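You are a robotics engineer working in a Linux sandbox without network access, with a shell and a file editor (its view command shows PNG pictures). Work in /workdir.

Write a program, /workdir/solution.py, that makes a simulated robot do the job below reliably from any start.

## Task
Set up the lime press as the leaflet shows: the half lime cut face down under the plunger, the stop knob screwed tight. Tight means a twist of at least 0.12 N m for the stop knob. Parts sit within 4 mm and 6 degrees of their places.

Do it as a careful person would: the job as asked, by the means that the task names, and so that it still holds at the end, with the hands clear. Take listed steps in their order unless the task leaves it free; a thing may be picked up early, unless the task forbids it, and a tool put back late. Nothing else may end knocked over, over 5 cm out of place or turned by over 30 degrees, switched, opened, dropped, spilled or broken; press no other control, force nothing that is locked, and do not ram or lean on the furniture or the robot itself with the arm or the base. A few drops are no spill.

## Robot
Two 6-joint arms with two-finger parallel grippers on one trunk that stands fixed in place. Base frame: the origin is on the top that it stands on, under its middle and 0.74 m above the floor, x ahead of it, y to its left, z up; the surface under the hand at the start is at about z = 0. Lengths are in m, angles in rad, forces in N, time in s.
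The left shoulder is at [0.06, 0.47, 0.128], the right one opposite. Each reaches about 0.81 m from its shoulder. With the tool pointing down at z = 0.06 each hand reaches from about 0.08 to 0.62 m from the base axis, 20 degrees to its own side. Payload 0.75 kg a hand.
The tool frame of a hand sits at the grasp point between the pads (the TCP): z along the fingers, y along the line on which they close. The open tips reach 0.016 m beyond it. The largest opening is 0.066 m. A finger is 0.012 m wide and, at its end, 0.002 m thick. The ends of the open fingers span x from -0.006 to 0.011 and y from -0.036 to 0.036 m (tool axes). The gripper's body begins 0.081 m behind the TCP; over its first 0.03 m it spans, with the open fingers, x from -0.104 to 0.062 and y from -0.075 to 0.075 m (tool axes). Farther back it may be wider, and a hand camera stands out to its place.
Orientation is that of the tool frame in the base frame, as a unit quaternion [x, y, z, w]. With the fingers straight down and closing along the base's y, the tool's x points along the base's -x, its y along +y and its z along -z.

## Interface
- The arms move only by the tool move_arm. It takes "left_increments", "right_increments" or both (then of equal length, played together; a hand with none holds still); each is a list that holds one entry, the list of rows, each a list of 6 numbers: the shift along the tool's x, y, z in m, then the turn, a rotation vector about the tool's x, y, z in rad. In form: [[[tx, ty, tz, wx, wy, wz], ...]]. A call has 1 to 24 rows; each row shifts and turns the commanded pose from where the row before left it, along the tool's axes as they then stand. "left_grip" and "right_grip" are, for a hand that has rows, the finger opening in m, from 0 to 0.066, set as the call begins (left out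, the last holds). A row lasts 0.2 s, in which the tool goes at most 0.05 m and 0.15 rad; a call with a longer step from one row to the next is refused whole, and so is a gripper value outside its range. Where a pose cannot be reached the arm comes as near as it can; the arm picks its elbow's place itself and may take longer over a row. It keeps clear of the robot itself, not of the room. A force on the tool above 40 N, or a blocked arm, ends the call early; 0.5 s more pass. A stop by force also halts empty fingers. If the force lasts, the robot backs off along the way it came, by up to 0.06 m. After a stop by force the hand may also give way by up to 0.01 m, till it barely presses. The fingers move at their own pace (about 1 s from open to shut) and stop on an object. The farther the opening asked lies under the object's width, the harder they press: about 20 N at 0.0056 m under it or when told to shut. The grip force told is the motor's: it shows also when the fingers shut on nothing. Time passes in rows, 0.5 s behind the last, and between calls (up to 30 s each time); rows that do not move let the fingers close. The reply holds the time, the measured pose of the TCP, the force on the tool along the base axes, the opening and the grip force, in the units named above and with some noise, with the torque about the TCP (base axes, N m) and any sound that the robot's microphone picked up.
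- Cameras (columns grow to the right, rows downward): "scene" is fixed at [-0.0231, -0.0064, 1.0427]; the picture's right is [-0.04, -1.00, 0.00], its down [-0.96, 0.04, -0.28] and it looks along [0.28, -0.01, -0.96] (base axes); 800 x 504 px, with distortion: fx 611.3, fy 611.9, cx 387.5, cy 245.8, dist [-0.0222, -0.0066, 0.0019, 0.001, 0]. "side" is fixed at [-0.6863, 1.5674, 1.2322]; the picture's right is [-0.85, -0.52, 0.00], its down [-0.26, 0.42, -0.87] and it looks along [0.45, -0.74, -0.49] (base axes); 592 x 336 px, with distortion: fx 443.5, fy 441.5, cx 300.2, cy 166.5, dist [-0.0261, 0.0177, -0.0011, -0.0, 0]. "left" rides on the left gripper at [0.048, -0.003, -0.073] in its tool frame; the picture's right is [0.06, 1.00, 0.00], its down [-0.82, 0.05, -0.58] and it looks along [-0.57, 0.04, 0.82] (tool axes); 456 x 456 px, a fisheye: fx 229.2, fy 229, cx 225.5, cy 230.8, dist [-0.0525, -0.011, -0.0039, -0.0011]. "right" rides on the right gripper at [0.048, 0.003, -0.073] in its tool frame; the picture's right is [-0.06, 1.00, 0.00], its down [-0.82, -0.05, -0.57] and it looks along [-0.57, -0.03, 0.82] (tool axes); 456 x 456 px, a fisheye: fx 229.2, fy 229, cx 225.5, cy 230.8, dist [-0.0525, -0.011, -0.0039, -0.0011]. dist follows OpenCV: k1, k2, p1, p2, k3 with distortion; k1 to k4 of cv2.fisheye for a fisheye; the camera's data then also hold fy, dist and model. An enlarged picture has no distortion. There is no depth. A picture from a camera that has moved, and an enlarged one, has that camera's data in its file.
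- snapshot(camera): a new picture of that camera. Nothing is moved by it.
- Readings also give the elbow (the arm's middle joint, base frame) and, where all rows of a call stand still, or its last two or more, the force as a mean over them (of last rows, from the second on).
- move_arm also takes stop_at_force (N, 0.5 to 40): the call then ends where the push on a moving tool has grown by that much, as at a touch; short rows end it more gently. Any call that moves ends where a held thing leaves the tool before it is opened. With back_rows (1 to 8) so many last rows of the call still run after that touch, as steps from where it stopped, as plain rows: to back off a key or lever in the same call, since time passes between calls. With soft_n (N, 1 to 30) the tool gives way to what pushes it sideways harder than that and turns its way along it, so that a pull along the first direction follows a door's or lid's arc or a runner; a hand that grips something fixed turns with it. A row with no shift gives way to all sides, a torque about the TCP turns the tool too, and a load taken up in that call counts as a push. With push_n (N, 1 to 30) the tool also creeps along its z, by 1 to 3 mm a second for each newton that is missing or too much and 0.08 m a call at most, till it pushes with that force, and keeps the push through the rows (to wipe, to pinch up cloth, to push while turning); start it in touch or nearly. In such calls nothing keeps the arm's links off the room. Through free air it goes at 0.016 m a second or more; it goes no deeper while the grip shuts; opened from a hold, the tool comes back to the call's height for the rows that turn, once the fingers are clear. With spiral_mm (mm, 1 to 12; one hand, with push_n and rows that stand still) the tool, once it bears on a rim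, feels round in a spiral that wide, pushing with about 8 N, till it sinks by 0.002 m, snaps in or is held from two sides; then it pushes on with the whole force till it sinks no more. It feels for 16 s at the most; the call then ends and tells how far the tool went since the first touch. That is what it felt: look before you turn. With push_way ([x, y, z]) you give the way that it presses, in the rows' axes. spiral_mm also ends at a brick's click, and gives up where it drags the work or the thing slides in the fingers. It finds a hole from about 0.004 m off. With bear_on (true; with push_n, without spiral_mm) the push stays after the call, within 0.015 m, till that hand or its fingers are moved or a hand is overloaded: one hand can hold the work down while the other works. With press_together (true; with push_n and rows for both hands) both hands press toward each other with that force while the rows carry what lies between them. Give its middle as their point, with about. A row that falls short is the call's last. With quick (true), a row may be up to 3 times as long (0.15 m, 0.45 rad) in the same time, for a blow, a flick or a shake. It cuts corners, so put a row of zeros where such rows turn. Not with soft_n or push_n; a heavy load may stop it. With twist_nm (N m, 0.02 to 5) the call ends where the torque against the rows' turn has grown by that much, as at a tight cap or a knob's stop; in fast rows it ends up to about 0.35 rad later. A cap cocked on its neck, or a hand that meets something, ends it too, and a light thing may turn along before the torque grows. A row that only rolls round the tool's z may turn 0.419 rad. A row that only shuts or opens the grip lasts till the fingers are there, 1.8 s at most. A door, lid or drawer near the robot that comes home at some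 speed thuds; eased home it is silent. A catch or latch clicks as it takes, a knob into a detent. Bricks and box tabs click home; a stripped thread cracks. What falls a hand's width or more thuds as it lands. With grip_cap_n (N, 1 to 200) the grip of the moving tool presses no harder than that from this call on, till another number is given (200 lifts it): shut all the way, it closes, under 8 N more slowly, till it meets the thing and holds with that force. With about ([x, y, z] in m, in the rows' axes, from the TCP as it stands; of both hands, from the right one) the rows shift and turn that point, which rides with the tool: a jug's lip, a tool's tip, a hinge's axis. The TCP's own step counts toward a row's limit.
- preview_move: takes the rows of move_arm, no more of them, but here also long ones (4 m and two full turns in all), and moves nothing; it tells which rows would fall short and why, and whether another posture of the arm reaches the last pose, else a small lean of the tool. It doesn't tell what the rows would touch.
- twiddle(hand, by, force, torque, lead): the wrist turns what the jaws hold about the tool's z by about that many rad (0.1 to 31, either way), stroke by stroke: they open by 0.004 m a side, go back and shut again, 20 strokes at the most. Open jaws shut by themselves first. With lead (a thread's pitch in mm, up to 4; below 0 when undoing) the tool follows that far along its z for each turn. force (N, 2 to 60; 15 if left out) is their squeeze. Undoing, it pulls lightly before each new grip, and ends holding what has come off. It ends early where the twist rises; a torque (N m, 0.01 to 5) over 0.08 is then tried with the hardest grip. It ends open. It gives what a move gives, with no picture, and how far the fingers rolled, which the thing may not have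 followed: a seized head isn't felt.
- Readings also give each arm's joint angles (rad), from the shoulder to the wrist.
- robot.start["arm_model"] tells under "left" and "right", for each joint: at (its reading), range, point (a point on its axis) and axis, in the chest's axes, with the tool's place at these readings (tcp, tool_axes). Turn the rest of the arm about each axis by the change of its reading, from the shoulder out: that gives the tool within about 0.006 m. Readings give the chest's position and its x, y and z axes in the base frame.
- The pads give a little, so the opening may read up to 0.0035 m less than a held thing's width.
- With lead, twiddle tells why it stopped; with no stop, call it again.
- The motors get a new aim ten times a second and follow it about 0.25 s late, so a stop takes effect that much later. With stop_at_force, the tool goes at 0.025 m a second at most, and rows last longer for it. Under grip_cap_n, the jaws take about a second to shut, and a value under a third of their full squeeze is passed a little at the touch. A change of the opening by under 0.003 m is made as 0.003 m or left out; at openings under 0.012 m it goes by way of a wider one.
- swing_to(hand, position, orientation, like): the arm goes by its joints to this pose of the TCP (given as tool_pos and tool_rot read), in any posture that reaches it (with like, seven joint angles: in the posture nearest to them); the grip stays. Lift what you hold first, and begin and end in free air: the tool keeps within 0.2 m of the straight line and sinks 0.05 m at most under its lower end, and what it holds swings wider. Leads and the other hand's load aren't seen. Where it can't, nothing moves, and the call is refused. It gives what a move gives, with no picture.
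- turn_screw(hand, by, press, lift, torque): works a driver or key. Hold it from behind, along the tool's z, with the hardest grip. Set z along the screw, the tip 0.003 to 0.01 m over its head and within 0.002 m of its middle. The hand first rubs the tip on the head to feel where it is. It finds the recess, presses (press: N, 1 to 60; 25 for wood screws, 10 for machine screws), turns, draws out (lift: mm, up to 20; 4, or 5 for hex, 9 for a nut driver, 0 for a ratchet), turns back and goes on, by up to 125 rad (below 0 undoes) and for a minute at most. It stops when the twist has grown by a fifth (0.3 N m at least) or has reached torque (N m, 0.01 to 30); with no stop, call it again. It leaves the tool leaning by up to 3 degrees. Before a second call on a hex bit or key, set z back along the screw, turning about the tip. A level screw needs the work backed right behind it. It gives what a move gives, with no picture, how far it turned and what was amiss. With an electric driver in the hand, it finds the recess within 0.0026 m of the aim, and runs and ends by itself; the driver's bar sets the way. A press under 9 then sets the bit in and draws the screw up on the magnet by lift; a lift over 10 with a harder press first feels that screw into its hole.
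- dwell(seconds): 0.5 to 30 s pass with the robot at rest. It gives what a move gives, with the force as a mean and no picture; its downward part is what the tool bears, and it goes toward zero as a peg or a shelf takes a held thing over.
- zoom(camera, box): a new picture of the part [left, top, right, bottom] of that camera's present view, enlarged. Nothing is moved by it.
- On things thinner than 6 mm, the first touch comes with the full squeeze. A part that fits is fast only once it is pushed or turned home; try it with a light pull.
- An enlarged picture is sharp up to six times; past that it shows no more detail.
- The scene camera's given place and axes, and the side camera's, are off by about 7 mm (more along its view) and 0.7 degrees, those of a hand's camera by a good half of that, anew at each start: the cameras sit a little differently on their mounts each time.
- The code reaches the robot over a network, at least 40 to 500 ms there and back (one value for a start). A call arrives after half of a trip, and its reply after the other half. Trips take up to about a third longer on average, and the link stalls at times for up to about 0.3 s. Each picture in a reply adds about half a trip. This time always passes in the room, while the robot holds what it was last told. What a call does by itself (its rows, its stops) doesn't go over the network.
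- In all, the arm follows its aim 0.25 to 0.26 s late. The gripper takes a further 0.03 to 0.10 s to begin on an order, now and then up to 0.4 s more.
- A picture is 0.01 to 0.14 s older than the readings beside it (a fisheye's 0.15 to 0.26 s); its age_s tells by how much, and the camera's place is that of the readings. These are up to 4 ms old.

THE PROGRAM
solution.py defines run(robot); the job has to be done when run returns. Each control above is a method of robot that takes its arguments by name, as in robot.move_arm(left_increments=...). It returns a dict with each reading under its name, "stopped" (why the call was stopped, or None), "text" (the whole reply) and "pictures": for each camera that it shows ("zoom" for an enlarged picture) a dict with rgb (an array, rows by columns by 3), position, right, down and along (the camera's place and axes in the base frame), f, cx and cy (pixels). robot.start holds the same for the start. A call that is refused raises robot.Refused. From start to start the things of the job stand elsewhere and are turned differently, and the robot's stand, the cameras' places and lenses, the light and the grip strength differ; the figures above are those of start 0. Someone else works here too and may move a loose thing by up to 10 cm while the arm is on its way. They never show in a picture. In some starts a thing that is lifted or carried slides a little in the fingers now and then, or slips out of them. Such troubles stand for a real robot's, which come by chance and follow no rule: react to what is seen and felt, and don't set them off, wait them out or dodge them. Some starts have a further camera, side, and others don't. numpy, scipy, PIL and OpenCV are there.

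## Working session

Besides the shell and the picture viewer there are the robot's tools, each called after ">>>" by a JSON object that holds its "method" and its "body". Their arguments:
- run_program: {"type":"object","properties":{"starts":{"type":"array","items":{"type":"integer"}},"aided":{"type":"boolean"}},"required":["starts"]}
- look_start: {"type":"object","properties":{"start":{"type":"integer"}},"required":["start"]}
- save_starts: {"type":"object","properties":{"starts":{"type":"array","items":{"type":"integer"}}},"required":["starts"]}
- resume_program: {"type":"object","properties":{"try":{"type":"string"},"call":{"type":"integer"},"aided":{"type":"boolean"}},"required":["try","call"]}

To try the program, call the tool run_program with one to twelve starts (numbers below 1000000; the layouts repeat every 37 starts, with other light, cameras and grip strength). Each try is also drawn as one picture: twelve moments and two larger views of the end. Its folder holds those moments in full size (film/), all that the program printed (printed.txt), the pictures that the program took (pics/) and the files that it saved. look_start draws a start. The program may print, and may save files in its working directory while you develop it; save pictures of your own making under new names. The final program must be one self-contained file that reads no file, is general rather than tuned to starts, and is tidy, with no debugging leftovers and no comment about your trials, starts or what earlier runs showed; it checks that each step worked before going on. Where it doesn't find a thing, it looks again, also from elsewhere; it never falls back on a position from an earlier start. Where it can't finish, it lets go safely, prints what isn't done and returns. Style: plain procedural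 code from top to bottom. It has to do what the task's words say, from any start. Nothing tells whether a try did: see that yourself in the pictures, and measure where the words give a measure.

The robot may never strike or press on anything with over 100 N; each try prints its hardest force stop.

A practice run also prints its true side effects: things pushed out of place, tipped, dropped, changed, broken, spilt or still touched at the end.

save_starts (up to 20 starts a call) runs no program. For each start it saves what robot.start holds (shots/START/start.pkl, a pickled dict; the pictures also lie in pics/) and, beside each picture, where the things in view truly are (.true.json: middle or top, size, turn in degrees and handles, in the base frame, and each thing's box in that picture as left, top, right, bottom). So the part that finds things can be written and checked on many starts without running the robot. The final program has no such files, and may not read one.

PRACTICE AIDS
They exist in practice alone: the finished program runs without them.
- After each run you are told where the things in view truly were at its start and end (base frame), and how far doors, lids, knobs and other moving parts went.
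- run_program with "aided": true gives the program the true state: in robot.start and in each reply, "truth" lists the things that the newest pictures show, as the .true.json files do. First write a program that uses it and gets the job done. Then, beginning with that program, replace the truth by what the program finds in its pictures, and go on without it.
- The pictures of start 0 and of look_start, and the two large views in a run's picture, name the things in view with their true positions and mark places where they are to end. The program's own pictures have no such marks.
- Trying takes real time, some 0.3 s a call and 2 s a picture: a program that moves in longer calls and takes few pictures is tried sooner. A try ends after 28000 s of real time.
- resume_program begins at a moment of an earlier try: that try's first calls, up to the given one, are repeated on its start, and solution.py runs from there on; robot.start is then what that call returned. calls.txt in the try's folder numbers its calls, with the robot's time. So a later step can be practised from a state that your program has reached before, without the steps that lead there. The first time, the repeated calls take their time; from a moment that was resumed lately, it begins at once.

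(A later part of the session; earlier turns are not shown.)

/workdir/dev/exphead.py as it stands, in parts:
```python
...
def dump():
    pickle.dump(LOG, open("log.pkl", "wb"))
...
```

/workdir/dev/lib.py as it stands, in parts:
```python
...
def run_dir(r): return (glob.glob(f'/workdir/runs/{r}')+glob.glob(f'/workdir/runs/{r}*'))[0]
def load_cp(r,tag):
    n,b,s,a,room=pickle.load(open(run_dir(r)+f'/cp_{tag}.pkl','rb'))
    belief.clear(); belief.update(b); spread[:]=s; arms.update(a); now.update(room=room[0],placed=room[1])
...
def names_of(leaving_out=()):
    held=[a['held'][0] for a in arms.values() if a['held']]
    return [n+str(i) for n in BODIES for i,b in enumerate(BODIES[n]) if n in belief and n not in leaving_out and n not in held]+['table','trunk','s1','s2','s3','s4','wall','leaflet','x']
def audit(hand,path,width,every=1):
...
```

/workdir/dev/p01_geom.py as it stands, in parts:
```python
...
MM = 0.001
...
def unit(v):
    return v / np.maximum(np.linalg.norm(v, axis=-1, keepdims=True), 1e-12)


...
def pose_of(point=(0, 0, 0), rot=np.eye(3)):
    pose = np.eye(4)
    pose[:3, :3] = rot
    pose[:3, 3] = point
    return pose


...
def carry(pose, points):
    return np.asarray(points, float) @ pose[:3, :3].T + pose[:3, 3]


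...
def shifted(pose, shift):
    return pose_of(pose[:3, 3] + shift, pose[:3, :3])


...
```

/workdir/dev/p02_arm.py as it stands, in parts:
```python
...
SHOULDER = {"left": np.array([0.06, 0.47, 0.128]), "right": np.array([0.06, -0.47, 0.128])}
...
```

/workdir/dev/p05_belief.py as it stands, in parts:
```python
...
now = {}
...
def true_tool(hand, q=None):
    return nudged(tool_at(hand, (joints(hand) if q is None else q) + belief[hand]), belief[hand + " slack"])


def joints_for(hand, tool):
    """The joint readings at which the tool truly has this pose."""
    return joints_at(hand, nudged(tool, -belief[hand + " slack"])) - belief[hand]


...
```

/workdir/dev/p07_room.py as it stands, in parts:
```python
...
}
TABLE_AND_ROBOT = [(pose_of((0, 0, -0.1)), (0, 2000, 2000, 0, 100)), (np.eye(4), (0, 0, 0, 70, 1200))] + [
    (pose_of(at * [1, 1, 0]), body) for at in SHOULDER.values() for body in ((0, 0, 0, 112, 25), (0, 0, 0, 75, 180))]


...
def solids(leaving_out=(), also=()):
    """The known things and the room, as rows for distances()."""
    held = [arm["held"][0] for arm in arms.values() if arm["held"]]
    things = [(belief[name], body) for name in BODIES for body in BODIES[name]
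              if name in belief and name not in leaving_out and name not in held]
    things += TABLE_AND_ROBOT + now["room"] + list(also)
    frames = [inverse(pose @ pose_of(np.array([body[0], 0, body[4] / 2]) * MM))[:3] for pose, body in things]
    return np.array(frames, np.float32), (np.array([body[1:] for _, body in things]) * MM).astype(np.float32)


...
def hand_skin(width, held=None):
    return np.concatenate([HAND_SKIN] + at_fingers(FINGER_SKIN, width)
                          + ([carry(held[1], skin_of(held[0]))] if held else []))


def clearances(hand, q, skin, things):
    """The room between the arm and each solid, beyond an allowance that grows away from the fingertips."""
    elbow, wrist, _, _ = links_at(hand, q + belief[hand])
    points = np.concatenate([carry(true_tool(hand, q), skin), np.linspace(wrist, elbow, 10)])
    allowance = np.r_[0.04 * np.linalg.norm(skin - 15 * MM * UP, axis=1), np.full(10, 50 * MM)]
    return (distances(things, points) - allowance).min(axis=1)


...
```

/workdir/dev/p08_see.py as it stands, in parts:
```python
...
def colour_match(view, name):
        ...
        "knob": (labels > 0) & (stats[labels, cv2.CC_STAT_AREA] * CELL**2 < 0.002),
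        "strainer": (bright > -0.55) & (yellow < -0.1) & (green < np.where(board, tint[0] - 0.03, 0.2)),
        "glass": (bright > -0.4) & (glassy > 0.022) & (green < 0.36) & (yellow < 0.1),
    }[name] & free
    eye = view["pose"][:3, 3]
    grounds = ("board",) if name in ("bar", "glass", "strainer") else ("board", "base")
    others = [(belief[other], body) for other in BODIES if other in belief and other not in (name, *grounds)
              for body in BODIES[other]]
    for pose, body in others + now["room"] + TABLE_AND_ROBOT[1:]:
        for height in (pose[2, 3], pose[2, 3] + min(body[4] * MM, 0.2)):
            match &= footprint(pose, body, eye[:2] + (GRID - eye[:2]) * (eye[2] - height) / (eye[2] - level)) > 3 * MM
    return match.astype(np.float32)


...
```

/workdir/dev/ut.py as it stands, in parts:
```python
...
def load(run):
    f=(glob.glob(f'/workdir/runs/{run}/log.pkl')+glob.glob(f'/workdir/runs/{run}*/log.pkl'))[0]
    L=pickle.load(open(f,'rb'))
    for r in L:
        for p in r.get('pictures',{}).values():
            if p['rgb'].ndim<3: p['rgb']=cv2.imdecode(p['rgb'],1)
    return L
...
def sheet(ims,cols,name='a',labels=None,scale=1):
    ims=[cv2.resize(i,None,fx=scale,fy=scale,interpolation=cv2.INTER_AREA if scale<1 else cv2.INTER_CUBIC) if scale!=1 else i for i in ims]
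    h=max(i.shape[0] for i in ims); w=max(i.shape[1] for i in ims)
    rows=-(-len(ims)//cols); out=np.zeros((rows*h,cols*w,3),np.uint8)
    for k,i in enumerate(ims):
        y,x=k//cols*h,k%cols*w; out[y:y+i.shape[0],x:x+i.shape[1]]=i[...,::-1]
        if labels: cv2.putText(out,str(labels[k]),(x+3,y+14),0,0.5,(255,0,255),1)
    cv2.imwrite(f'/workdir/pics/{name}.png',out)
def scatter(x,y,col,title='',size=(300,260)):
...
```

>>> {"method": "run_program", "body": {"starts": [1], "aided": true}}

```text
start 1: the program ran to its end; ended at 53 s after 509 calls; force stops 0; side effects: none; picture: runs/028_start1/film.png
truly, at the start (base frame, m): lime press base middle [0.3, 0.058, 0.092], turned 89.0 degrees; juice glass middle [0.242, -0.425, 0.03], turned -120.0 degrees; drip collar middle [0.388, -0.363, 0.017], turned -159.0 degrees; pip strainer middle [0.217, -0.274, 0.019], turned -7.0 degrees; half lime middle [0.299, -0.155, 0.023], turned -85.0 degrees; plunger bar middle [0.42, -0.141, 0.042], turned 67.0 degrees; stop knob middle [0.334, -0.261, 0.024], turned 85.0 degrees; press board middle [0.326, -0.215, 0.005], turned -95.0 degrees; lime press leaflet middle [0.602, 0.094, 0.133], turned -92.0 degrees
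truly, at the end (base frame, m): lime press base middle [0.3, 0.058, 0.092], turned 89.0 degrees; juice glass middle [0.242, -0.425, 0.03], turned -120.0 degrees; drip collar middle [0.388, -0.363, 0.017], turned -159.0 degrees; pip strainer middle [0.217, -0.274, 0.019], turned -7.0 degrees; half lime middle [0.299, -0.155, 0.023], turned -85.0 degrees; plunger bar middle [0.42, -0.141, 0.042], turned 67.0 degrees; stop knob middle [0.334, -0.261, 0.024], turned 85.0 degrees; press board middle [0.326, -0.215, 0.005], turned -95.0 degrees
```

```bash
cd /workdir/dev && cat > t4.py <<'E'
from lib import *
import re,collections
P=pickle.load(open(run_dir('028_start1')+'/probe.pkl','rb'))
C=collections.Counter(); B=[]
for trunk,path,text in P:
    m=re.search(r'\(row (\d+): ([^;]*); short by ([\d.]+) m',text)
    if not m: C[trunk,text[:60]]+=1; B.append((trunk,None,path[-1])); continue
    k=int(m[1])-1; C[trunk,m[2],k>=8]+=1
    if k>=8 and 'body' in m[2]:
        d=unit(path[k][:3,3]-path[k-1][:3,3]); B.append((trunk,True,shifted(path[k],-d*float(m[3]))))
for k,v in C.items(): print(k,v)
pickle.dump(B,open('selfcol.pkl','wb'))
ims=[]
for tr in (False,True):
    o=np.zeros(2) if tr else SHOULDER['right'][:2]
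    T=[b[2] for b in B if b[0]==tr and b[1]]
    ims.append(scatter([np.linalg.norm(t[:2,3]-o)/MM for t in T],[t[2,3]/MM for t in T],[ (t[:2,2]@unit(t[:2,3]-o))<0 for t in T],'r z',(500,400)))
    ims.append(scatter([(t[0,3]-o[0])/MM for t in T],[(t[1,3]-o[1])/MM for t in T],[ (t[:2,2]@unit(t[:2,3]-o))<0 for t in T],'x y',(500,400)))
sheet(ims,2)
E
python3 t4.py
```

```text
(False, 'every row is in reach') 108
(True, "the arm would meet the robot's body", True) 133
(True, 'every row is in reach') 67
(False, "the arm would meet the robot's body", True) 192
```

View /workdir/pics/a.png

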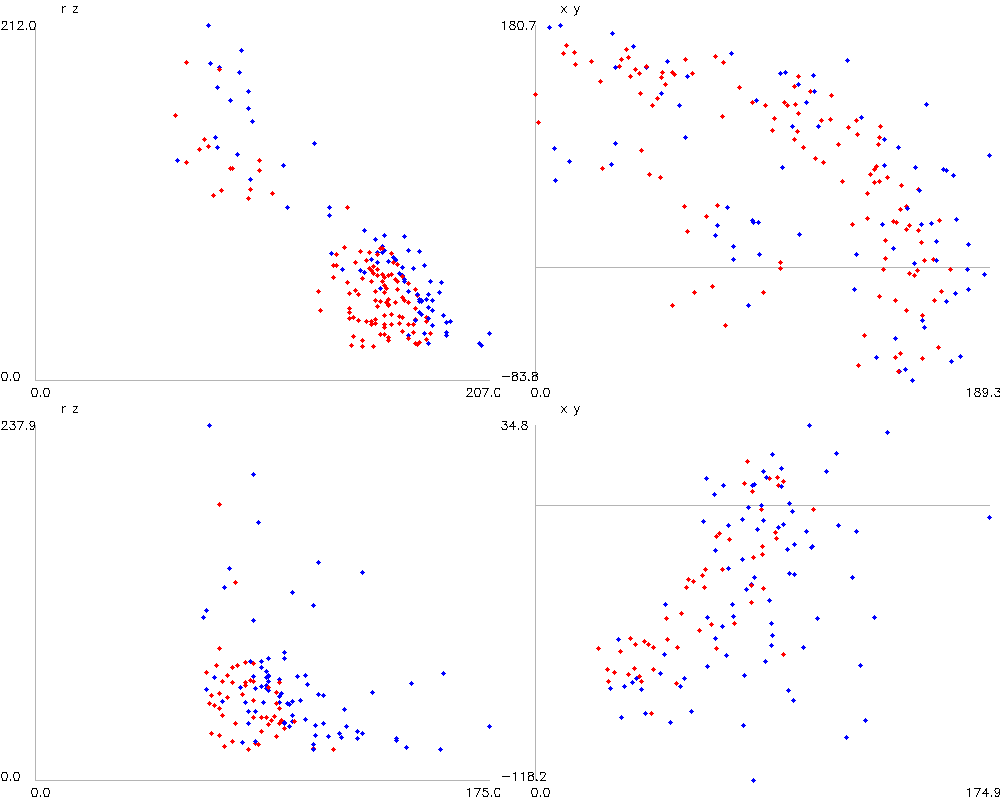

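```bash
cd /workdir/dev && cat > t4.py <<'E'
from lib import *
from scipy.optimize import least_squares
B=pickle.load(open('selfcol.pkl','rb'))
skin=hand_skin(0.066)
def dist(pts,o,hx,hy,R,H):
    x=np.abs(pts[...,0]-o[0])-hx; y=np.abs(pts[...,1]-o[1])-hy; z=pts[...,2]-H
    out=np.hypot(np.maximum(x,0),np.maximum(y,0))+np.minimum(np.maximum(x,y),0)-R
    return np.hypot(np.maximum(out,0),np.maximum(z,0))+np.minimum(np.maximum(out,z),0)
for tr in (False,True):
    o=np.zeros(2) if tr else SHOULDER['right'][:2]*1000
    hit=np.array([carry(b[2],skin) for b in B if b[0]==tr and b[1]])*1000
    free=np.array([carry(b[2],skin) for b in B if b[0]==tr and not b[1]])*1000
    def D(p,pts): return np.minimum(dist(pts,o,p[4],p[4],p[0],p[1]),dist(pts,o,0,0,p[2],p[3])).min(axis=1)
    f=lambda p: np.r_[D(p,hit),np.minimum(D(p,free),0)]
    for p0 in ([[120,50,80,200,5],[60,50,60,200,50]] if not tr else [[60,30,40,1000,5],[30,30,30,1000,30]]):
        r=least_squares(f,p0,loss='soft_l1',f_scale=3,diff_step=0.02)
        print(tr,r.x,np.percentile(D(r.x,hit),[0,5,25,50,75,95,100]),np.percentile(D(r.x,free),[0,5,25]))
    for p in ([[112,25,75,180,0],[135,70,75,180,0],[140,70,80,180,0]] if not tr else [[70,30,70,1200,0],[55,30,55,1200,0],[75,40,45,1200,0]]):
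        print('  ',p,np.percentile(D(p,hit),[0,5,25,50,75,95,100]),np.percentile(D(p,free),[0,5,25]))
E
python3 t4.py
```

```text
False [ 91.8  88.6  43.6 168.1  18.2] [-16.4  -7.8  -2.1   0.1   3.    8.5  30.4] [-18.6  -8.3   4. ]
False [ 91.7  88.3  43.3 167.8  18.3] [-16.1  -7.7  -2.1   0.1   3.    8.7  30.7] [-18.3  -8.1   4.2]
   [112, 25, 75, 180, 0] [-40.5 -27.   -5.   13.   20.2  27.2  34.3] [-36.8 -27.3  -2.2]
   [135, 70, 75, 180, 0] [-40.5 -28.8 -17.4 -11.8  -8.   -2.2  16. ] [-36.8 -28.7  -8.8]
   [140, 70, 80, 180, 0] [-44.5 -32.1 -20.5 -15.2 -11.7  -5.9  16. ] [-36.8 -32.1 -10.8]
True [ 56.1  59.1   2.9 992.2  -3.8] [-10.5  -4.3  -1.4   0.1   1.7   9.7  18.5] [-4.3 -2.7 -0.7]
True [  51.9   58.8    2.9 1000.    -0.4] [-10.2  -4.3  -1.4   0.1   2.    9.8  18.5] [-4.7 -2.7 -0.7]
   [70, 30, 70, 1200, 0] [-69.7 -69.2 -67.3 -61.9 -45.8 -19.4 -16.3] [-69.8 -69.  -67.2]
   [55, 30, 55, 1200, 0] [-54.7 -54.2 -52.3 -46.9 -30.8  -4.4  -1.3] [-54.8 -54.  -52.2]
   [75, 40, 45, 1200, 0] [-44.7 -44.2 -42.3 -36.9 -21.1 -10.1   1.6] [-44.8 -44.  -42.2]
```

```bash
cd /workdir/dev && ./L 026_start2; ./L 026_start2 280 420 | grep -vE "set_fingers|best_grip" | cut -c1-165 | head -70
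```

```text
  50.6 CHECKPOINT glass 25
 116.1 c51 is_seated glass True miss [ 0.7 -0.4 -0.1] tilt 1.0 
 116.1 CHECKPOINT collar 51
 202.3 c85 is_seated collar True miss [-0.8 -0.2 -0.5] tilt 0.4 
 202.3 CHECKPOINT strainer 85
 240.8 STOPPED move_arm stopped in row 7 (right hand): the held thing left the tool
 243.5 c98 glide False miss [ 1.  -0.4  8.5] [-0.2 -0.1  0.1] at [ 453.7 -260.6   61.6] F [-1.5, -1.0, 0.1] 
 250.2 c101 pick strainer False  (6s)
 250.2 c101 set_in_place strainer False  (6s)
 338.1 c137 is_seated strainer True miss [-0.7 -0.  -0.6] tilt 0.5 
 338.1 CHECKPOINT lime 137
 417.6 c173 see_in_place lime False  
 417.6 c173 set_in_place lime False  (9s)
 507.6 c214 is_seated lime False miss [4.4 1.2 0.9] tilt 0.2 
 507.6 c214 set_in_place lime False  (8s)
 524.9 c220 find False  
 533.4 c223 is_seated lime True miss [ 0.8 -2.7 -1.6] tilt 0.4 
 533.4 CHECKPOINT bar 223
 633.1 c261 set_in_place bar False  (11s)
 682.8 STOPPED move_arm stopped in row 9 (right hand): the held thing left the tool
 685.7 c282 glide False miss [ 0.8  0.7 -0. ] [ 0.2 -0.3 -0.1] at [ 476.2 -398.    94.1] F [-0.1, -0.6, -1.1] 
 690.6 c284 pick bar False  (4s)
 690.6 c284 set_in_place bar False  (4s)
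 779.2 c319 is_seated bar False miss [-1.  -0.8 -6.3] tilt 3.7 
 779.2 c319 set_in_place bar False  (8s)
 794.2 c324 find False  
 802.9 c327 is_seated bar False miss [ 0.4 -3.6 -8.4] tilt 1.8 
 866.2 c356 see_in_place bar False  
 866.2 c356 set_in_place bar False  (7s)
 882.0 c361 find False  
 890.7 c364 is_seated bar False miss [ 0.5 -3.3 -8.3] tilt 1.7 
 951.5 c393 see_in_place bar False  
 951.5 c393 set_in_place bar False  (7s)
 966.8 c398 find False  
 975.5 c401 is_seated bar False miss [ 0.2 -3.8 -8.3] tilt 2.0 
1044.0 c433 set_in_place bar False  (8s)
 280.2 c111 travel True miss [0.9 -1.7 10.5] [0.7 -1.3 -0.4] at [453.8 -259.4 114.5] F [-2.9, -1.5, 0.7] 
 280.2 #60 c112 fit strainer share 0.70 n 157 step [0.3 0.3 0.1] [0. 0. 0.] | vs truth [-3.5 2.5 0.1] tilt 0.1/0.0
 284.8 c113 travel True miss [0.9 1. 2.9] [0.2 -0. 0.1] at [454. -261.9 67.1] F [0.6, -0.1, 2.5] 
 284.8 #62 c114 fit strainer share 0.79 n 215 step [0.5 -0.1 0.5] [0.1 -0. 0. ] | vs truth [-3. 2.4 0.5] tilt 0.1/0.0
 288.0 c115 settle True miss [-0.5 1.6 0.2] [0.1 0.3 -0.3] at [455.7 -262.4 69.8] F [0.7, 1.0, 3.0] 
 292.1 c117 settle True miss [-0.1 0.5 0.2] [0. 0.1 -0.1] at [455.3 -261.3 34.8] F [2.5, 0.7, 2.4] 
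 298.8 #63 c121 fit strainer share 0.84 n 212 step [0.1 0.1 -0.6] [0.3 -0.4 -0. ] | vs truth [-4.5 2.7 -0.2] tilt 0.6/1.0
 298.8 c121 look_at_held True tip in part [-0.2 0.7 10.6] tilt 9.7 roll 0.4 
 298.8 c121 pick strainer True (4s)
 315.3 c124 travel True miss [1.8 -2.5 1.2] [0.2 0.2 -0.3] at [324. 17.4 132.6] F [-6.0, -9.6, -1.9] 
 315.3 #64 c125 fit strainer share 0.80 n 216 step [0.2 -0.3 -0. ] [-0. 0.2 -0. ] | vs truth [-4.1 1.8 0.2] tilt 0.2/1.0
 315.3 c125 look_at_held True tip in part [-0.5 0.8 10.7] tilt 9.8 roll 0.2 
 315.3 #65 c125 fit base share 0.79 n 313 step [0.5 -0.7 0.4] [0.2 -0.2 0.3] | vs truth [-5.1 2.2 -0.1] tilt 0.3/0.0
 315.3 #66 c125 fit glass share 0.74 n 30 step [-0.2 0.7 0.1] [0.1 0. 0. ] | vs truth [-3.8 2.6 0.2] tilt 0.8/0.0
 315.3 #67 c125 fit collar share 0.79 n 120 step [-1.1 0.3 0.7] [-0.3 -0.1 0. ] | vs truth [-4.8 1. 0.4] tilt 0.5/0.0
 321.3 c127 settle True miss [0.7 0.8 -2. ] [0.2 -0. -0.1] at [324.2 14.6 126.6] F [-0.5, -1.2, 0.1] 
 321.3 #68 c128 fit strainer share 0.78 n 213 step [-0.1 -0.2 0.2] [-0.2 0.1 0. ] | vs truth [-4. -0.2 -0.7] tilt 0.4/0.0
 321.3 c128 look_at_held True tip in part [-0.5 1. 10.5] tilt 10.0 roll 0.2 
 321.3 #69 c128 fit base share 0.78 n 324 step [-0. -1.4 0.1] [-0.1 -0.1 0.1] | vs truth [-4.8 0.7 -0.4] tilt 0.1/0.0
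 321.3 #70 c128 fit glass share 0.76 n 40 step [-0.2 -0.3 -0. ] [-0. 0. 0.] | vs truth [-3.8 1.8 0.1] tilt 0.8/0.0
 321.3 #71 c128 fit collar share 0.81 n 102 step [-0. -0.3 0.2] [-0.2 -0.1 0. ] | vs truth [-4.3 0.6 0.5] tilt 0.7/0.0
 327.1 c130 settle True miss [-0.1 0. 0.5] [-0.3 0.1 0. ] at [325. 15.5 124. ] F [2.8, 2.9, 1.8] 
 327.1 #72 c131 fit strainer share 0.79 n 213 step [0. 0. -0.] [-0. -0. -0.] | vs truth [-3.1 2.9 -0.3] tilt 0.3/0.0
 327.1 c131 look_at_held True tip in part [-0.5 0.9 10.5] tilt 10.0 roll 0.2 
 327.1 #73 c131 fit base share 0.78 n 327 step [0.3 1. 0.2] [0.1 -0. -0. ] | vs truth [-4.3 2.6 -0.3] tilt 0.1/0.0
 327.1 #74 c131 fit glass share 0.66 n 42 step [0.1 0.4 0. ] [0. -0. -0.] | vs truth [-3.6 2.4 0.1] tilt 0.8/0.0
 327.1 #75 c131 fit collar share 0.87 n 91 step [0.2 0.3 0.2] [-0.1 0. -0. ] | vs truth [-4.1 1. 0.5] tilt 0.7/0.0
 327.1 c131 bring strainer (4s)
 338.1 #76 c137 fit base share 0.77 n 326 step [-0.1 0.2 -0.2] [0.1 -0. 0.1] | vs truth [-4.8 1.8 -0.7] tilt 0.1/0.0
 338.1 #77 c137 fit strainer share 0.80 n 202 step [-0.7 0. -0.7] [-0.3 -0.5 -0. ] | vs truth [-4.2 1.9 -0.4] tilt 0.6/0.0
 338.1 c137 see_in_place strainer True 
 338.1 c137 is_seated strainer True miss [-0.7 -0. -0.6] tilt 0.5 
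 338.1 c137 set_in_place strainer True (8s)
 338.1 CHECKPOINT lime 137
 338.1 c137 is_seated lime False miss [-64.8 -221.5 -88.9] tilt 0.0 
 351.0 c140 travel True miss [-2.1 -0.3 -2. ] [-0.7 0.3 0.5] at [261.9 -205. 121.5] F [-0.1, 0.6, 3.6] 
 351.0 #79 c141 fit lime share 0.94 n 41 step [0.4 1.4 -0.2] [-0. -0. 0.] | vs truth [-4.8 2.7 -0.7] tilt 0.0/0.0
 351.0 #80 c142 fit lime share 0.90 n 137 step [-0.1 0.3 1.1] [0. 0.1 -0. ] | vs truth [-4.8 2.9 0.6] tilt 0.1/0.0
 356.4 c143 travel True miss [0.9 1.4 0.8] [-0.2 -0.1 0.1] at [259.1 -205. 63.7] F [-0.7, -1.2, 1.1] 
 356.4 #82 c144 fit lime share 0.97 n 61 step [0.5 0. -0.2] [-0. -0. 0.] | vs truth [-4.3 3.1 -0.7] tilt 0.0/0.0
 356.4 #83 c145 fit lime share 0.84 n 153 step [-0.1 0. 1. ] [0.1 0.1 -0. ] | vs truth [-4.5 3.1 0.5] tilt 0.1/0.0
 362.2 c147 settle True miss [0.8 -0.2 0.2] [-0.2 -0.2 -0.2] at [259.6 -203.2 64.3] F [-0.2, 0.8, 3.0] 
 366.2 c149 settle True miss [0.3 -0.1 0.8] [0.2 0. -0.1] at [260.2 -203.3 28.7] F [-0.3, -1.0, 2.6] 
 373.8 #84 c153 fit lime share 0.85 n 60 step [0.1 -0.1 -0.6] [0. -0. 0.] | vs truth [-4.4 3.1 -1.1] tilt 0.3/0.0
 373.8 c153 look_at_held True tip in part [0. 0.7 4.3] tilt 4.8 roll -0.1 
 373.8 #85 c154 fit lime share 0.55 n 117 step [-0.1 0.2 -0.4] [0.2 -0. 0. ] | vs truth [-4.6 3.3 -1.5] tilt 0.1/0.0
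 373.8 #86 c154 fit lime share 0.69 n 110 step [-0.1 0.2 1.3] [5.9 -1.3 0. ] | vs truth [-4.8 2.1 0.2] tilt 5.8/0.0
 373.8 c154 look_at_held True tip in part [0.2 0.8 2.9] tilt 1.3 roll -0.1 
 373.8 c154 pick lime True (5s)
 388.6 c157 travel True miss [0.6 0.9 1.3] [0.3 0.2 0.4] at [322.9 15.7 136.5] F [-7.0, -13.8, -3.6] 
 388.6 #87 c158 fit lime share 0.87 n 54 step [0.2 0.3 -0.6] [0. -0. 0.] | vs truth [-4.7 0.1 0.6] tilt 0.4/6.0
 388.6 c158 look_at_held True tip in part [0. 1.1 3.5] tilt 1.3 roll -0.1 
 388.6 #88 c158 fit base share 0.83 n 242 step [-2.3 -1.2 -0.5] [0.3 0.3 0.2] | vs truth [-6.8 0.1 -1. ] tilt 0.4/0.0
 388.6 #89 c158 fit collar share 0.77 n 46 step [0.1 -0.1 0.1] [0.1 -0.2 0. ] | vs truth [-4.7 1.3 0.6] tilt 0.6/0.0
 388.6 #90 c158 fit strainer share 0.65 n 98 step [0.3 -0. 0.3] [-0.1 -0.5 0. ] | vs truth [-4.6 1.2 -0.1] tilt 1.0/0.0
 388.6 #91 c159 fit lime share 0.66 n 111 step [-0.3 -0.3 0.4] [-0. 0.1 -0. ] | vs truth [-3.9 0.7 1.1] tilt 0.6/6.0
 388.6 c159 look_at_held True tip in part [0.2 0.7 3.1] tilt 1.3 roll -0.1 
 388.6 #92 c159 fit strainer share 0.79 n 245 step [-0.5 -0.4 0.3] [0.4 1.1 -0.2] | vs truth [-5. 0.7 0.1] tilt 0.1/0.0
 394.9 c161 settle False miss [2. 0.1 -2.5] [0. 0.1 -0.1] at [321. 15.7 131.1] F [6.2, 13.8, 2.5] 
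 394.9 #93 c162 fit lime share 0.88 n 56 step [0.2 0.2 -0.5] [-0. 0. -0.] | vs truth [-3.7 1.1 -0.1] tilt 0.1/6.0
 394.9 c162 look_at_held True tip in part [0.1 1. 3.6] tilt 1.4 roll -0.1 
 394.9 #94 c162 fit base share 0.83 n 246 step [-0.2 0.4 -0. ] [0.1 0. 0.1] | vs truth [-5.6 1.3 -0.5] tilt 0.2/0.0
 394.9 #95 c162 fit collar share 0.75 n 46 step [0.1 0.1 0.1] [0.1 -0.2 0. ] | vs truth [-4.8 1.4 0.6] tilt 0.6/0.0
 394.9 #96 c162 fit strainer share 0.70 n 106 step [0.2 0.3 -0.1] [-0.1 -0.1 0. ] | vs truth [-4.8 1.2 0.2] tilt 0.2/0.0
 394.9 #97 c163 fit lime share 0.64 n 112 step [-0.2 -0.2 0.5] [-0. 0. -0.] | vs truth [-3.9 0.5 0.4] tilt 0.1/6.0
 394.9 #98 c163 fit lime share 0.64 n 114 step [-0.3 -0.2 0.4] [-0.1 0.7 -0. ] | vs truth [-3.8 0.6 0.3] tilt 0.6/6.0
 394.9 c163 look_at_held True tip in part [0.2 0.7 3.2] tilt 2.0 roll -0.1 
 394.9 #99 c163 fit strainer share 0.82 n 250 step [-0.2 -0. -0.1] [-0. 0.1 -0. ] | vs truth [-5.1 1. 0. ] tilt 0.2/0.0
 401.6 c165 settle True miss [-0.6 1.7 1.2] [0.4 0.1 0.4] at [323.4 14.2 127.3] F [9.3, 17.9, 1.0] 
 401.6 #100 c166 fit lime share 0.89 n 57 step [0.2 0.2 -0.4] [0. -0. 0.] | vs truth [-4.1 0.6 0.2] tilt 0.4/6.0
```

```bash
cd /workdir/dev && ./L 026_start2 401 535 . | grep -vE "best_grip|board| twist |fit base|fit collar" | cut -c1-150 | head -64
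```

```text
 401.6 c165 settle True miss [-0.6 1.7 1.2] [0.4 0.1 0.4] at [323.4 14.2 127.3] F [9.3, 17.9, 1.0] 
 401.6 #100 c166 fit lime share 0.89 n 57 step [0.2 0.2 -0.4] [0. -0. 0.] | vs truth [-4.1 0.6 0.2] tilt 0.4/6.0
 401.6 c166 look_at_held True tip in part [0.1 1. 3.6] tilt 2.0 roll -0.1 
 401.6 #103 c166 fit strainer share 0.68 n 100 step [0.1 0.1 -0. ] [0. -0.1 0. ] | vs truth [-4.9 1.2 0.1] tilt 0.2/0.0
 401.6 #104 c167 fit lime share 0.71 n 114 step [-0.2 -0.2 0.4] [0. -0. 0.] | vs truth [-4.3 0.4 0.6] tilt 0.4/6.0
 401.6 c167 look_at_held True tip in part [0.2 0.7 3.2] tilt 2.0 roll -0.1 
 401.6 #105 c167 fit strainer share 0.84 n 234 step [-0.2 -0.2 -0. ] [0.1 0. -0. ] | vs truth [-5.1 0.9 0. ] tilt 0.1/0.0
 401.6 c167 bring lime (3s)
 404.9 c168 glide True miss [0.8 0. -1. ] [0.1 0.3 0.2] at [322. 15.9 128.7] F [3.2, 4.0, -2.2] 
 406.7 c169 glide True miss [1.7 1. 2.5] [-0. -0.4 -0.2] at [321. 14.9 119.2] F [8.9, 17.5, 1.9] 
 414.9 c171 set_fingers 54.0 -> 46.5 F 0.1 
 417.6 c172 glide True miss [1.1 2.1 1. ] [0.1 -0.2 -0.4] at [319.9 11.8 156.2] F [-7.4, -14.2, -5.0] 
 417.6 #107 c173 fit lime share 0.37 n 55 step [0.3 -0.1 0.6] [0.1 -0.2 -0. ] | vs truth [-1.9 4.7 -37.5] tilt 0.2/1.0
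 417.6 c173 see_in_place lime False 
 417.6 c173 set_in_place lime False (9s)
 426.7 c175 travel True miss [0.7 0.3 3.6] [0.4 -0.7 -0.7] at [326.8 -53.4 232.1] F [7.7, 11.2, 3.9] 
 433.6 c177 travel True miss [0.9 1.2 -0.6] [-0.3 -0.2 0. ] at [299.1 -431.2 380.6] F [4.7, -0.5, 5.2] 
 434.7 #109 c180 fit scene lime share 0.94 n 102 step [4.9 -2.4 1.8] [-1. -1.2 -0. ] | vs truth [-6.4 2.8 2.5] tilt 1.6/0.0
 434.7 c180 find True 
 434.7 c180 take_stock lime True 
 434.7 c180 is_seated lime False miss [55.4 -146.8 -98.4] tilt 2.4 
 438.5 c181 set_fingers 65.0 -> 64.8 F 0.1 
 447.2 c183 travel True miss [4. -1.1 0. ] [0.2 0.1 -0.4] at [372.1 -125.6 110.3] F [0.5, 0.6, 2.7] 
 447.2 #111 c184 fit lime share 0.89 n 42 step [1. -0.2 -0.6] [0.5 0.8 -0. ] | vs truth [-4.6 2.1 -0.1] tilt 1.5/0.0
 447.2 #112 c185 fit lime share 0.83 n 135 step [-0.1 0.7 0.2] [0.5 -0.4 0. ] | vs truth [-4.9 2.6 0.3] tilt 1.8/0.0
 452.3 c186 travel True miss [-0.7 -1.8 -0.4] [0. 0.2 0. ] at [379.8 -127. 55.4] F [1.3, 0.7, 2.7] 
 452.3 #114 c187 fit lime share 0.88 n 58 step [0. 0.2 -0.4] [-0. 0.4 0. ] | vs truth [-4.6 2.7 -0.3] tilt 1.1/0.0
 452.3 #115 c188 fit lime share 0.74 n 145 step [-0.2 0.1 0.8] [0.8 -0.7 0. ] | vs truth [-5. 2.6 0.8] tilt 1.8/0.0
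 456.0 c189 settle True miss [-0.5 -1.8 0.7] [-0. -0.1 0.1] at [379.6 -127.4 54.2] F [0.6, 0.5, 2.6] 
 458.3 c190 glide True miss [-0.6 -0.1 1. ] [-0.1 -0. -0.1] at [380.4 -129. 24.9] F [0.4, 0.5, 3.2] 
 460.0 c191 glide True miss [0. -1.5 0.7] [-0.1 -0.1 -0.4] at [379.9 -127.5 19.3] F [0.8, 0.6, 3.1] 
 462.4 c192 settle True miss [-0.2 1. 0.6] [0.1 0. -0. ] at [380.2 -130. 19.4] F [1.6, 0.7, 2.5] 
 470.0 c194 set_fingers 0.0 -> 43.5 F 4.3 
 472.7 c195 glide True miss [0.6 0.6 1.2] [0.3 -0.5 0.3] at [378.8 -130.7 53.2] F [0.8, 2.0, -5.6] 
 472.7 #116 c196 fit lime share 0.79 n 64 step [0.1 -0.9 0. ] [0.1 -0. 0. ] | vs truth [-4.9 3. -0.2] tilt 0.8/8.0
 472.7 c196 look_at_held True tip in part [-0.1 0.6 4. ] tilt 4.8 roll -0.0 
 472.7 #117 c197 fit lime share 0.35 n 109 step [0.1 -0.2 1.2] [0.1 -0. 0. ] | vs truth [-4.8 2.7 1. ] tilt 0.8/8.0
 472.7 #118 c197 fit lime share 0.56 n 110 step [-0.1 0.4 1.1] [8.8 -0.9 0.1] | vs truth [-5.2 1.5 0.7] tilt 9.0/8.0
 472.7 c197 look_at_held True tip in part [0. 0.6 2.8] tilt 4.0 roll -0.0 
 472.7 c197 pick lime True (4s)
 484.4 c199 travel True miss [1.7 -0.1 2.6] [0.2 -0.1 -0. ] at [321. 17.6 135.6] F [9.4, 18.8, 1.8] 
 484.4 #119 c200 fit lime share 0.82 n 58 step [0.1 0.3 -0.7] [-0. 0. -0.] | vs truth [-6.3 0.1 0.6] tilt 0.3/2.0
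 484.4 c200 look_at_held True tip in part [-0.2 0.8 3.5] tilt 4.0 roll -0.0 
 484.4 #122 c200 fit strainer share 0.31 n 106 step [0.6 0.2 -0.1] [0. 0. 0.] | vs truth [60. 82. 75.] tilt 0.1/34.0
 484.4 #123 c201 fit lime share 0.61 n 113 step [-0.1 -0.2 0.5] [-0. 0.1 -0. ] | vs truth [-6.1 0.2 0.4] tilt 0.3/2.0
 484.4 #124 c201 fit lime share 0.69 n 106 step [-0.3 -0.2 0.6] [-0.4 3.1 -0. ] | vs truth [-5.6 0.3 0.5] tilt 3.2/2.0
 484.4 c201 look_at_held True tip in part [-0. 0.6 2.9] tilt 7.2 roll -0.0 
 491.7 c203 settle False miss [-2.1 0.6 -4.9] [-0.4 0.7 0.6] at [324.1 16.7 133. ] F [6.3, 12.9, 1.7] 
 491.7 #126 c204 fit lime share 0.93 n 51 step [0.2 0.3 -0.4] [-0. 0. 0.] | vs truth [-5.3 0.4 0.4] tilt 0.8/5.0
 491.7 c204 look_at_held True tip in part [-0.3 0.8 3.3] tilt 7.2 roll -0.0 
 491.7 #129 c204 fit strainer share 0.32 n 94 step [0.7 0. -0.1] [-0. 0. -0.] | vs truth [60.1 81.8 75. ] tilt 0.2/34.0
 491.7 #130 c205 fit lime share 0.69 n 105 step [-0.2 -0.3 0.6] [-0. 0.1 0. ] | vs truth [-5.9 -0.1 0.8] tilt 0.7/5.0
 491.7 c205 look_at_held True tip in part [0. 0.6 2.7] tilt 7.3 roll -0.0 
 498.0 c207 settle True miss [0.9 1. 0.2] [-0.1 0. 0.2] at [321. 16.4 127.7] F [0.8, 0.9, -0.3] 
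 498.0 #132 c208 fit lime share 0.91 n 53 step [0.1 0.3 -0.6] [-0. 0. 0.] | vs truth [-6.4 0.1 -0. ] tilt 0.1/4.0
 498.0 c208 look_at_held True tip in part [-0.3 0.8 3.4] tilt 7.3 roll -0.0 
 498.0 #135 c208 fit strainer share 0.38 n 103 step [0.3 -0.3 -0.2] [-0. 0. -0.] | vs truth [59.7 81.5 74.9] tilt 0.2/34.0
 498.0 #136 c209 fit lime share 0.70 n 103 step [-0.1 -0.3 0.6] [-0. 0.1 0. ] | vs truth [-6.5 -0.1 0.6] tilt 0.1/4.0
 498.0 c209 look_at_held True tip in part [-0. 0.6 2.7] tilt 7.4 roll 0.0 
 498.0 c209 bring lime (3s)
 501.4 c210 glide True miss [0.2 0.7 -2.1] [-0.1 0.1 0.2] at [321.7 16.5 130.2] F [-5.2, -9.9, -2.4] 
 503.3 c211 glide True miss [-0.5 -0.6 -2.5] [-0.3 0.3 0.1] at [322.4 17.9 124.7] F [0.5, 1.1, 3.6] 
 505.1 c212 set_fingers 54.0 -> 54.1 F 0.0 
 507.6 c213 glide True miss [-0.5 -1.2 -2.7] [-0.4 -0. 0.1] at [322.9 18.8 161. ] F [-6.8, -13.7, -3.9] 
```

```bash
cd /workdir/dev && grep -E "grip_knob|wring|screwing_plan|STOPPED" /workdir/runs/026_start3/debug.txt | cut -c1-330; grep -E "fit right (lime|bar|knob|base|strainer)" /workdir/runs/026_start3/debug.txt | awk '$1>480' | cut -c1-100 | head -60
```

```text
 207.1 STOPPED move_arm stopped in row 18 (right hand): the force on the tool passed its limit at 40 N (the readings are from after the stop); the commanded pose is now the measured one
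 641.3 c279 screwing_plan  left 13 
 708.2 c303 grip_knob left True bottom 176.5 base [339.8  45.1] -25.4 
 774.5 c330 grip_knob left True bottom 176.0 base [341.6  48.2] -23.7 
 836.8 c355 grip_knob left True bottom 175.3 base [343.3  50.1] -21.8 
 902.4 c382 grip_knob left True bottom 174.8 base [345.1  52.7] -19.8 
 965.9 c409 grip_knob left True bottom 174.2 base [346.2  54. ] -18.3 
1035.0 c436 grip_knob left True bottom 173.4 base [347.9  56.4] -16.2 
1101.2 c463 grip_knob left True bottom 173.0 base [348.3  57.4] -15.3 
1164.8 c490 grip_knob left True bottom 172.3 base [350.   59.8] -13.5 
1187.9 STOPPED move_arm stopped in row 14 (left hand): the torque grew by the amount asked; the commanded pose is now the measured one
1231.4 c540 wring left  0.183 q5 0.93 lag 0.047 tool [415.8  51.4 191.6] 
 489.3 #87 c194 fit right lime share 0.92 n 52 step [ 0.8 -0.4 -0.1] [-0. -0.  0.] | vs truth [-2.5 
 489.3 #88 c195 fit right lime share 0.73 n 92 step [-0.5  0.5  1.1] [-0.1 -0.3 -0. ] | vs truth [-3
 493.4 #90 c197 fit right lime share 0.80 n 70 step [-0.4  0.   0.4] [-0.  0.  0.] | vs truth [-2.9 
 493.4 #91 c198 fit right lime share 0.58 n 145 step [-0.9  0.6  1.3] [-0.1 -0.1  0. ] | vs truth [-
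 504.5 #92 c204 fit right lime share 0.90 n 62 step [-0.6  0.2  0.5] [-0.  -0.1 -0. ] | vs truth [-3
 504.5 #93 c205 fit right lime share 0.70 n 104 step [-0.3  0.4  0.6] [-0.2 -0.6 -0. ] | vs truth [-
 518.9 #94 c209 fit right lime share 0.89 n 58 step [ 0.3  0.2 -0.4] [ 0.1 -0.   0. ] | vs truth [-5
 518.9 #95 c209 fit right base share 0.76 n 365 step [-0.6  0.   0.2] [ 0.  -0.   0.1] | vs truth [-
 518.9 #97 c209 fit right strainer share 0.82 n 166 step [-0.4 -0.1 -0.5] [-0.1 -0.1 -0. ] | vs trut
 518.9 #98 c210 fit right lime share 0.73 n 96 step [-0.2  0.1  0.4] [ 0.6 -0.2  0. ] | vs truth [-5
 518.9 #99 c210 fit right strainer share 0.82 n 312 step [-0.3  0.6  0.5] [ 0.3 -0.1 -0. ] | vs trut
 522.0 #100 c212 fit right lime share 0.92 n 56 step [ 0.3 -0.1 -0.4] [ 0.1 -0.  -0. ] | vs truth [-
 522.0 #101 c212 fit right base share 0.74 n 386 step [-0.2  0.1  0. ] [ 0.  0. -0.] | vs truth [-4.
 522.0 #103 c212 fit right strainer share 0.82 n 152 step [ 0.  -0.1 -0.3] [-0.  0. -0.] | vs truth 
 522.0 #104 c213 fit right lime share 0.79 n 100 step [-0.2  0.2  0.4] [ 0.4 -0.2  0. ] | vs truth [
 522.0 #105 c213 fit right strainer share 0.84 n 307 step [-0.1  0.2  0.3] [-0.1  0.1  0. ] | vs tru
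 529.3 #106 c218 fit right base share 0.74 n 342 step [ 0.4 -0.3  0. ] [ 0.1 -0.1 -0. ] | vs truth [
 529.3 #107 c218 fit right lime share 0.91 n 68 step [0.  0.2 1. ] [ 1.5 -0.2 -0. ] | vs truth [-4.8
 541.0 #109 c222 fit right bar share 0.80 n 205 step [ 0.4  1.4 -0.3] [0.1 0.1 0.1] | vs truth [-2.8
 541.0 #110 c223 fit right bar share 0.76 n 321 step [ 0.1 -0.3  0.2] [-0.2  0.1  0. ] | vs truth [-
 545.2 #112 c225 fit right bar share 0.78 n 264 step [-0.2 -0.3 -0.4] [-0.  -0.1  0. ] | vs truth [-
 545.2 #113 c226 fit right bar share 0.74 n 324 step [-0.2  0.1  0.5] [ 0.1 -0.1  0. ] | vs truth [-
 555.7 #114 c232 fit right bar share 0.80 n 300 step [0.2 0.8 0.3] [ 0.9 -0.  -0.3] | vs truth [-3.1
 565.4 #115 c235 fit right bar share 0.78 n 299 step [ 0.   0.2 -0. ] [ 0.3 -0.2 -0.1] | vs truth [-
 565.4 #116 c235 fit right base share 0.74 n 287 step [ 0.1  0.2 -0.4] [ 0.1 -0.1 -0. ] | vs truth [
 565.4 #117 c235 fit right strainer share 0.55 n 122 step [-0.1  0.  -0.1] [-0.  0. -0.] | vs truth 
 565.4 #118 c235 fit right lime share 0.81 n 34 step [ 0.4  0.6 -0.1] [ 0.5 -0.3 -0. ] | vs truth [-
 568.2 #119 c237 fit right bar share 0.80 n 300 step [-0. -0. -0.] [-0.1  0.  -0.1] | vs truth [-4.5
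 568.2 #120 c237 fit right base share 0.76 n 277 step [-0.3 -0.1  0. ] [ 0. -0.  0.] | vs truth [-4.
 568.2 #121 c237 fit right strainer share 0.58 n 127 step [-0.   0.2 -0.2] [-0.  0.  0.] | vs truth 
 568.2 #122 c237 fit right lime share 0.80 n 37 step [ 0.  -0.   0.1] [ 0.1 -0.1  0. ] | vs truth [-
 580.6 #123 c243 fit right base share 0.73 n 290 step [ 0.3  0.5 -0.3] [ 0.1 -0.1 -0. ] | vs truth [
 580.6 #124 c243 fit right bar share 0.81 n 243 step [ 0.3  0.1 -0.5] [ 0.7 -0.4 -0. ] | vs truth [-
 593.8 #126 c247 fit right knob share 0.84 n 40 step [-0.1  0.7 -0.1] [-0.  -0.1  0. ] | vs truth [-
 593.8 #127 c248 fit right knob share 0.90 n 74 step [ 0.4  0.4 -0.3] [0.2 0.  0.1] | vs truth [-2.5
 598.9 #129 c250 fit right knob share 0.91 n 61 step [-0.3 -0.3 -0.3] [ 0.  0. -0.] | vs truth [-3. 
 598.9 #130 c251 fit right knob share 0.87 n 121 step [0.  0.7 0.2] [0.2 0.  0.1] | vs truth [-2.9  
 611.0 #131 c258 fit right knob share 0.81 n 53 step [-0.2  1.1  0.1] [-0.1 -0.2  0. ] | vs truth [-
 611.0 #132 c259 fit right knob share 0.80 n 106 step [-0.3  0.2  0.1] [ 0.7 -0.  -0. ] | vs truth [
 620.6 #133 c262 fit right knob share 0.93 n 56 step [ 0.1  0.5 -0.8] [-1.   0.3  0. ] | vs truth [-
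 620.6 #134 c262 fit right base share 0.74 n 256 step [-0.8  0.4 -0.1] [0.1 0.1 0.2] | vs truth [-5.
 620.6 #135 c262 fit right lime share 0.74 n 23 step [ 0.1 -0.1 -0.3] [0.2 0.6 0. ] | vs truth [-4.4
 620.6 #136 c262 fit right bar share 0.83 n 212 step [-0.2 -0.1 -0. ] [-0. -0. -0.] | vs truth [-5.1
 620.6 #137 c263 fit right knob share 0.86 n 107 step [-0.2 -0.2  0.5] [ 0.7  0.1 -0. ] | vs truth [
 626.0 #138 c266 fit right knob share 0.94 n 56 step [ 0.2  0.3 -0.5] [-0.5  0.2  0. ] | vs truth [-
 626.0 #139 c266 fit right base share 0.70 n 266 step [ 0.1  0.3 -0.2] [ 0.1 -0.   0. ] | vs truth [
 626.0 #140 c266 fit right lime share 0.83 n 25 step [-0.1 -0.1  0. ] [-0.   0.3  0. ] | vs truth [-
 626.0 #141 c266 fit right bar share 0.83 n 208 step [-0.1  0.1 -0.1] [ 0. -0.  0.] | vs truth [-5.1
 626.0 #142 c267 fit right knob share 0.83 n 107 step [-0.2 -0.2  0.4] [ 0.6 -0.2 -0. ] | vs truth [
 630.9 #143 c270 fit right knob share 0.94 n 56 step [ 0.2  0.3 -0.5] [-0.6  0.2  0. ] | vs truth [-
 630.9 #144 c270 fit right base share 0.70 n 267 step [ 0.  -0.  -0.1] [ 0. -0.  0.] | vs truth [-4.
 630.9 #145 c270 fit right lime share 0.81 n 28 step [-0.1 -0.1 -0. ] [-0.   0.4  0. ] | vs truth [-
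 630.9 #146 c270 fit right bar share 0.83 n 207 step [-0.   0.  -0.1] [-0. -0.  0.] | vs truth [-5. 
 630.9 #147 c271 fit right knob share 0.85 n 107 step [-0.2 -0.3  0.5] [ 0.5 -0.2 -0. ] | vs truth [
 636.4 #148 c274 fit right knob share 0.95 n 56 step [ 0.2  0.2 -0.5] [-1.   0.1  0. ] | vs truth [-
 636.4 #149 c274 fit right base share 0.72 n 270 step [-0.1  0.3 -0. ] [ 0.  -0.   0.1] | vs truth [
 636.4 #150 c275 fit right knob share 0.89 n 106 step [-0.2 -0.3  0.5] [ 0.5 -0.3 -0. ] | vs truth [
 641.3 #151 c278 fit right base share 0.70 n 240 step [-0.4 -0.  -0. ] [0. 0. 0.] | vs truth [-5.2  
 641.3 #152 c279 fit right knob share 0.84 n 146 step [-0.3  0.   2.5] [ 0.3 -0.1  0. ] | vs truth [
```

```bash
cd /workdir/dev && python3 - <<'E'
import re
def sub(f,a,b):
    s=open(f).read(); assert s.count(a)==1,(f,a,s.count(a)); open(f,'w').write(s.replace(a,b))
sub('p07_room.py','''TABLE_AND_ROBOT = [(pose_of((0, 0, -0.1)), (0, 2000, 2000, 0, 100)), (np.eye(4), (0, 0, 0, 70, 1200))] + [
    (pose_of(at * [1, 1, 0]), body) for at in SHOULDER.values() for body in ((0, 0, 0, 112, 25), (0, 0, 0, 75, 180))]
''','''TABLE = (pose_of((0, 0, -0.1)), (0, 2000, 2000, 0, 100))
ROBOT = [(np.eye(4), (0, 0, 0, 64, 68)), (np.eye(4), (0, 0, 0, 45, 1200))] + [
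    (pose_of(at * [1, 1, 0]), body) for at in SHOULDER.values() for body in ((0, 18, 18, 98, 94), (0, 0, 0, 75, 180))]
''')
sub('p07_room.py','things += TABLE_AND_ROBOT + now["room"] + list(also)','things += [TABLE] + ROBOT + now["room"] + list(also)')
sub('p08_see.py','TABLE_AND_ROBOT[1:]','ROBOT')
sub('lib.py',"['table','trunk',","['table','foot','trunk',")
E
cat > t4.py <<'E'
from lib import *
import time
load_cp('026_start30','glass')
skin=hand_skin(0.066); things=solids(); q=np.array([1,0.3,1.2,0,1.5,0.])
print(len(skin),len(things[0]))
t=time.time()
for i in range(1000): clearances('right',q,skin,things)
print(time.time()-t)
t=time.time()
for i in range(1000): true_tool('right',q)
print(time.time()-t)
T=true_tool('right',q)
t=time.time()
for i in range(1000): joints_for('right',T)
print(time.time()-t)
E
python3 t4.py
```

```text
1848 21
0.4617462158203125
0.04106640815734863
0.04946160316467285
```

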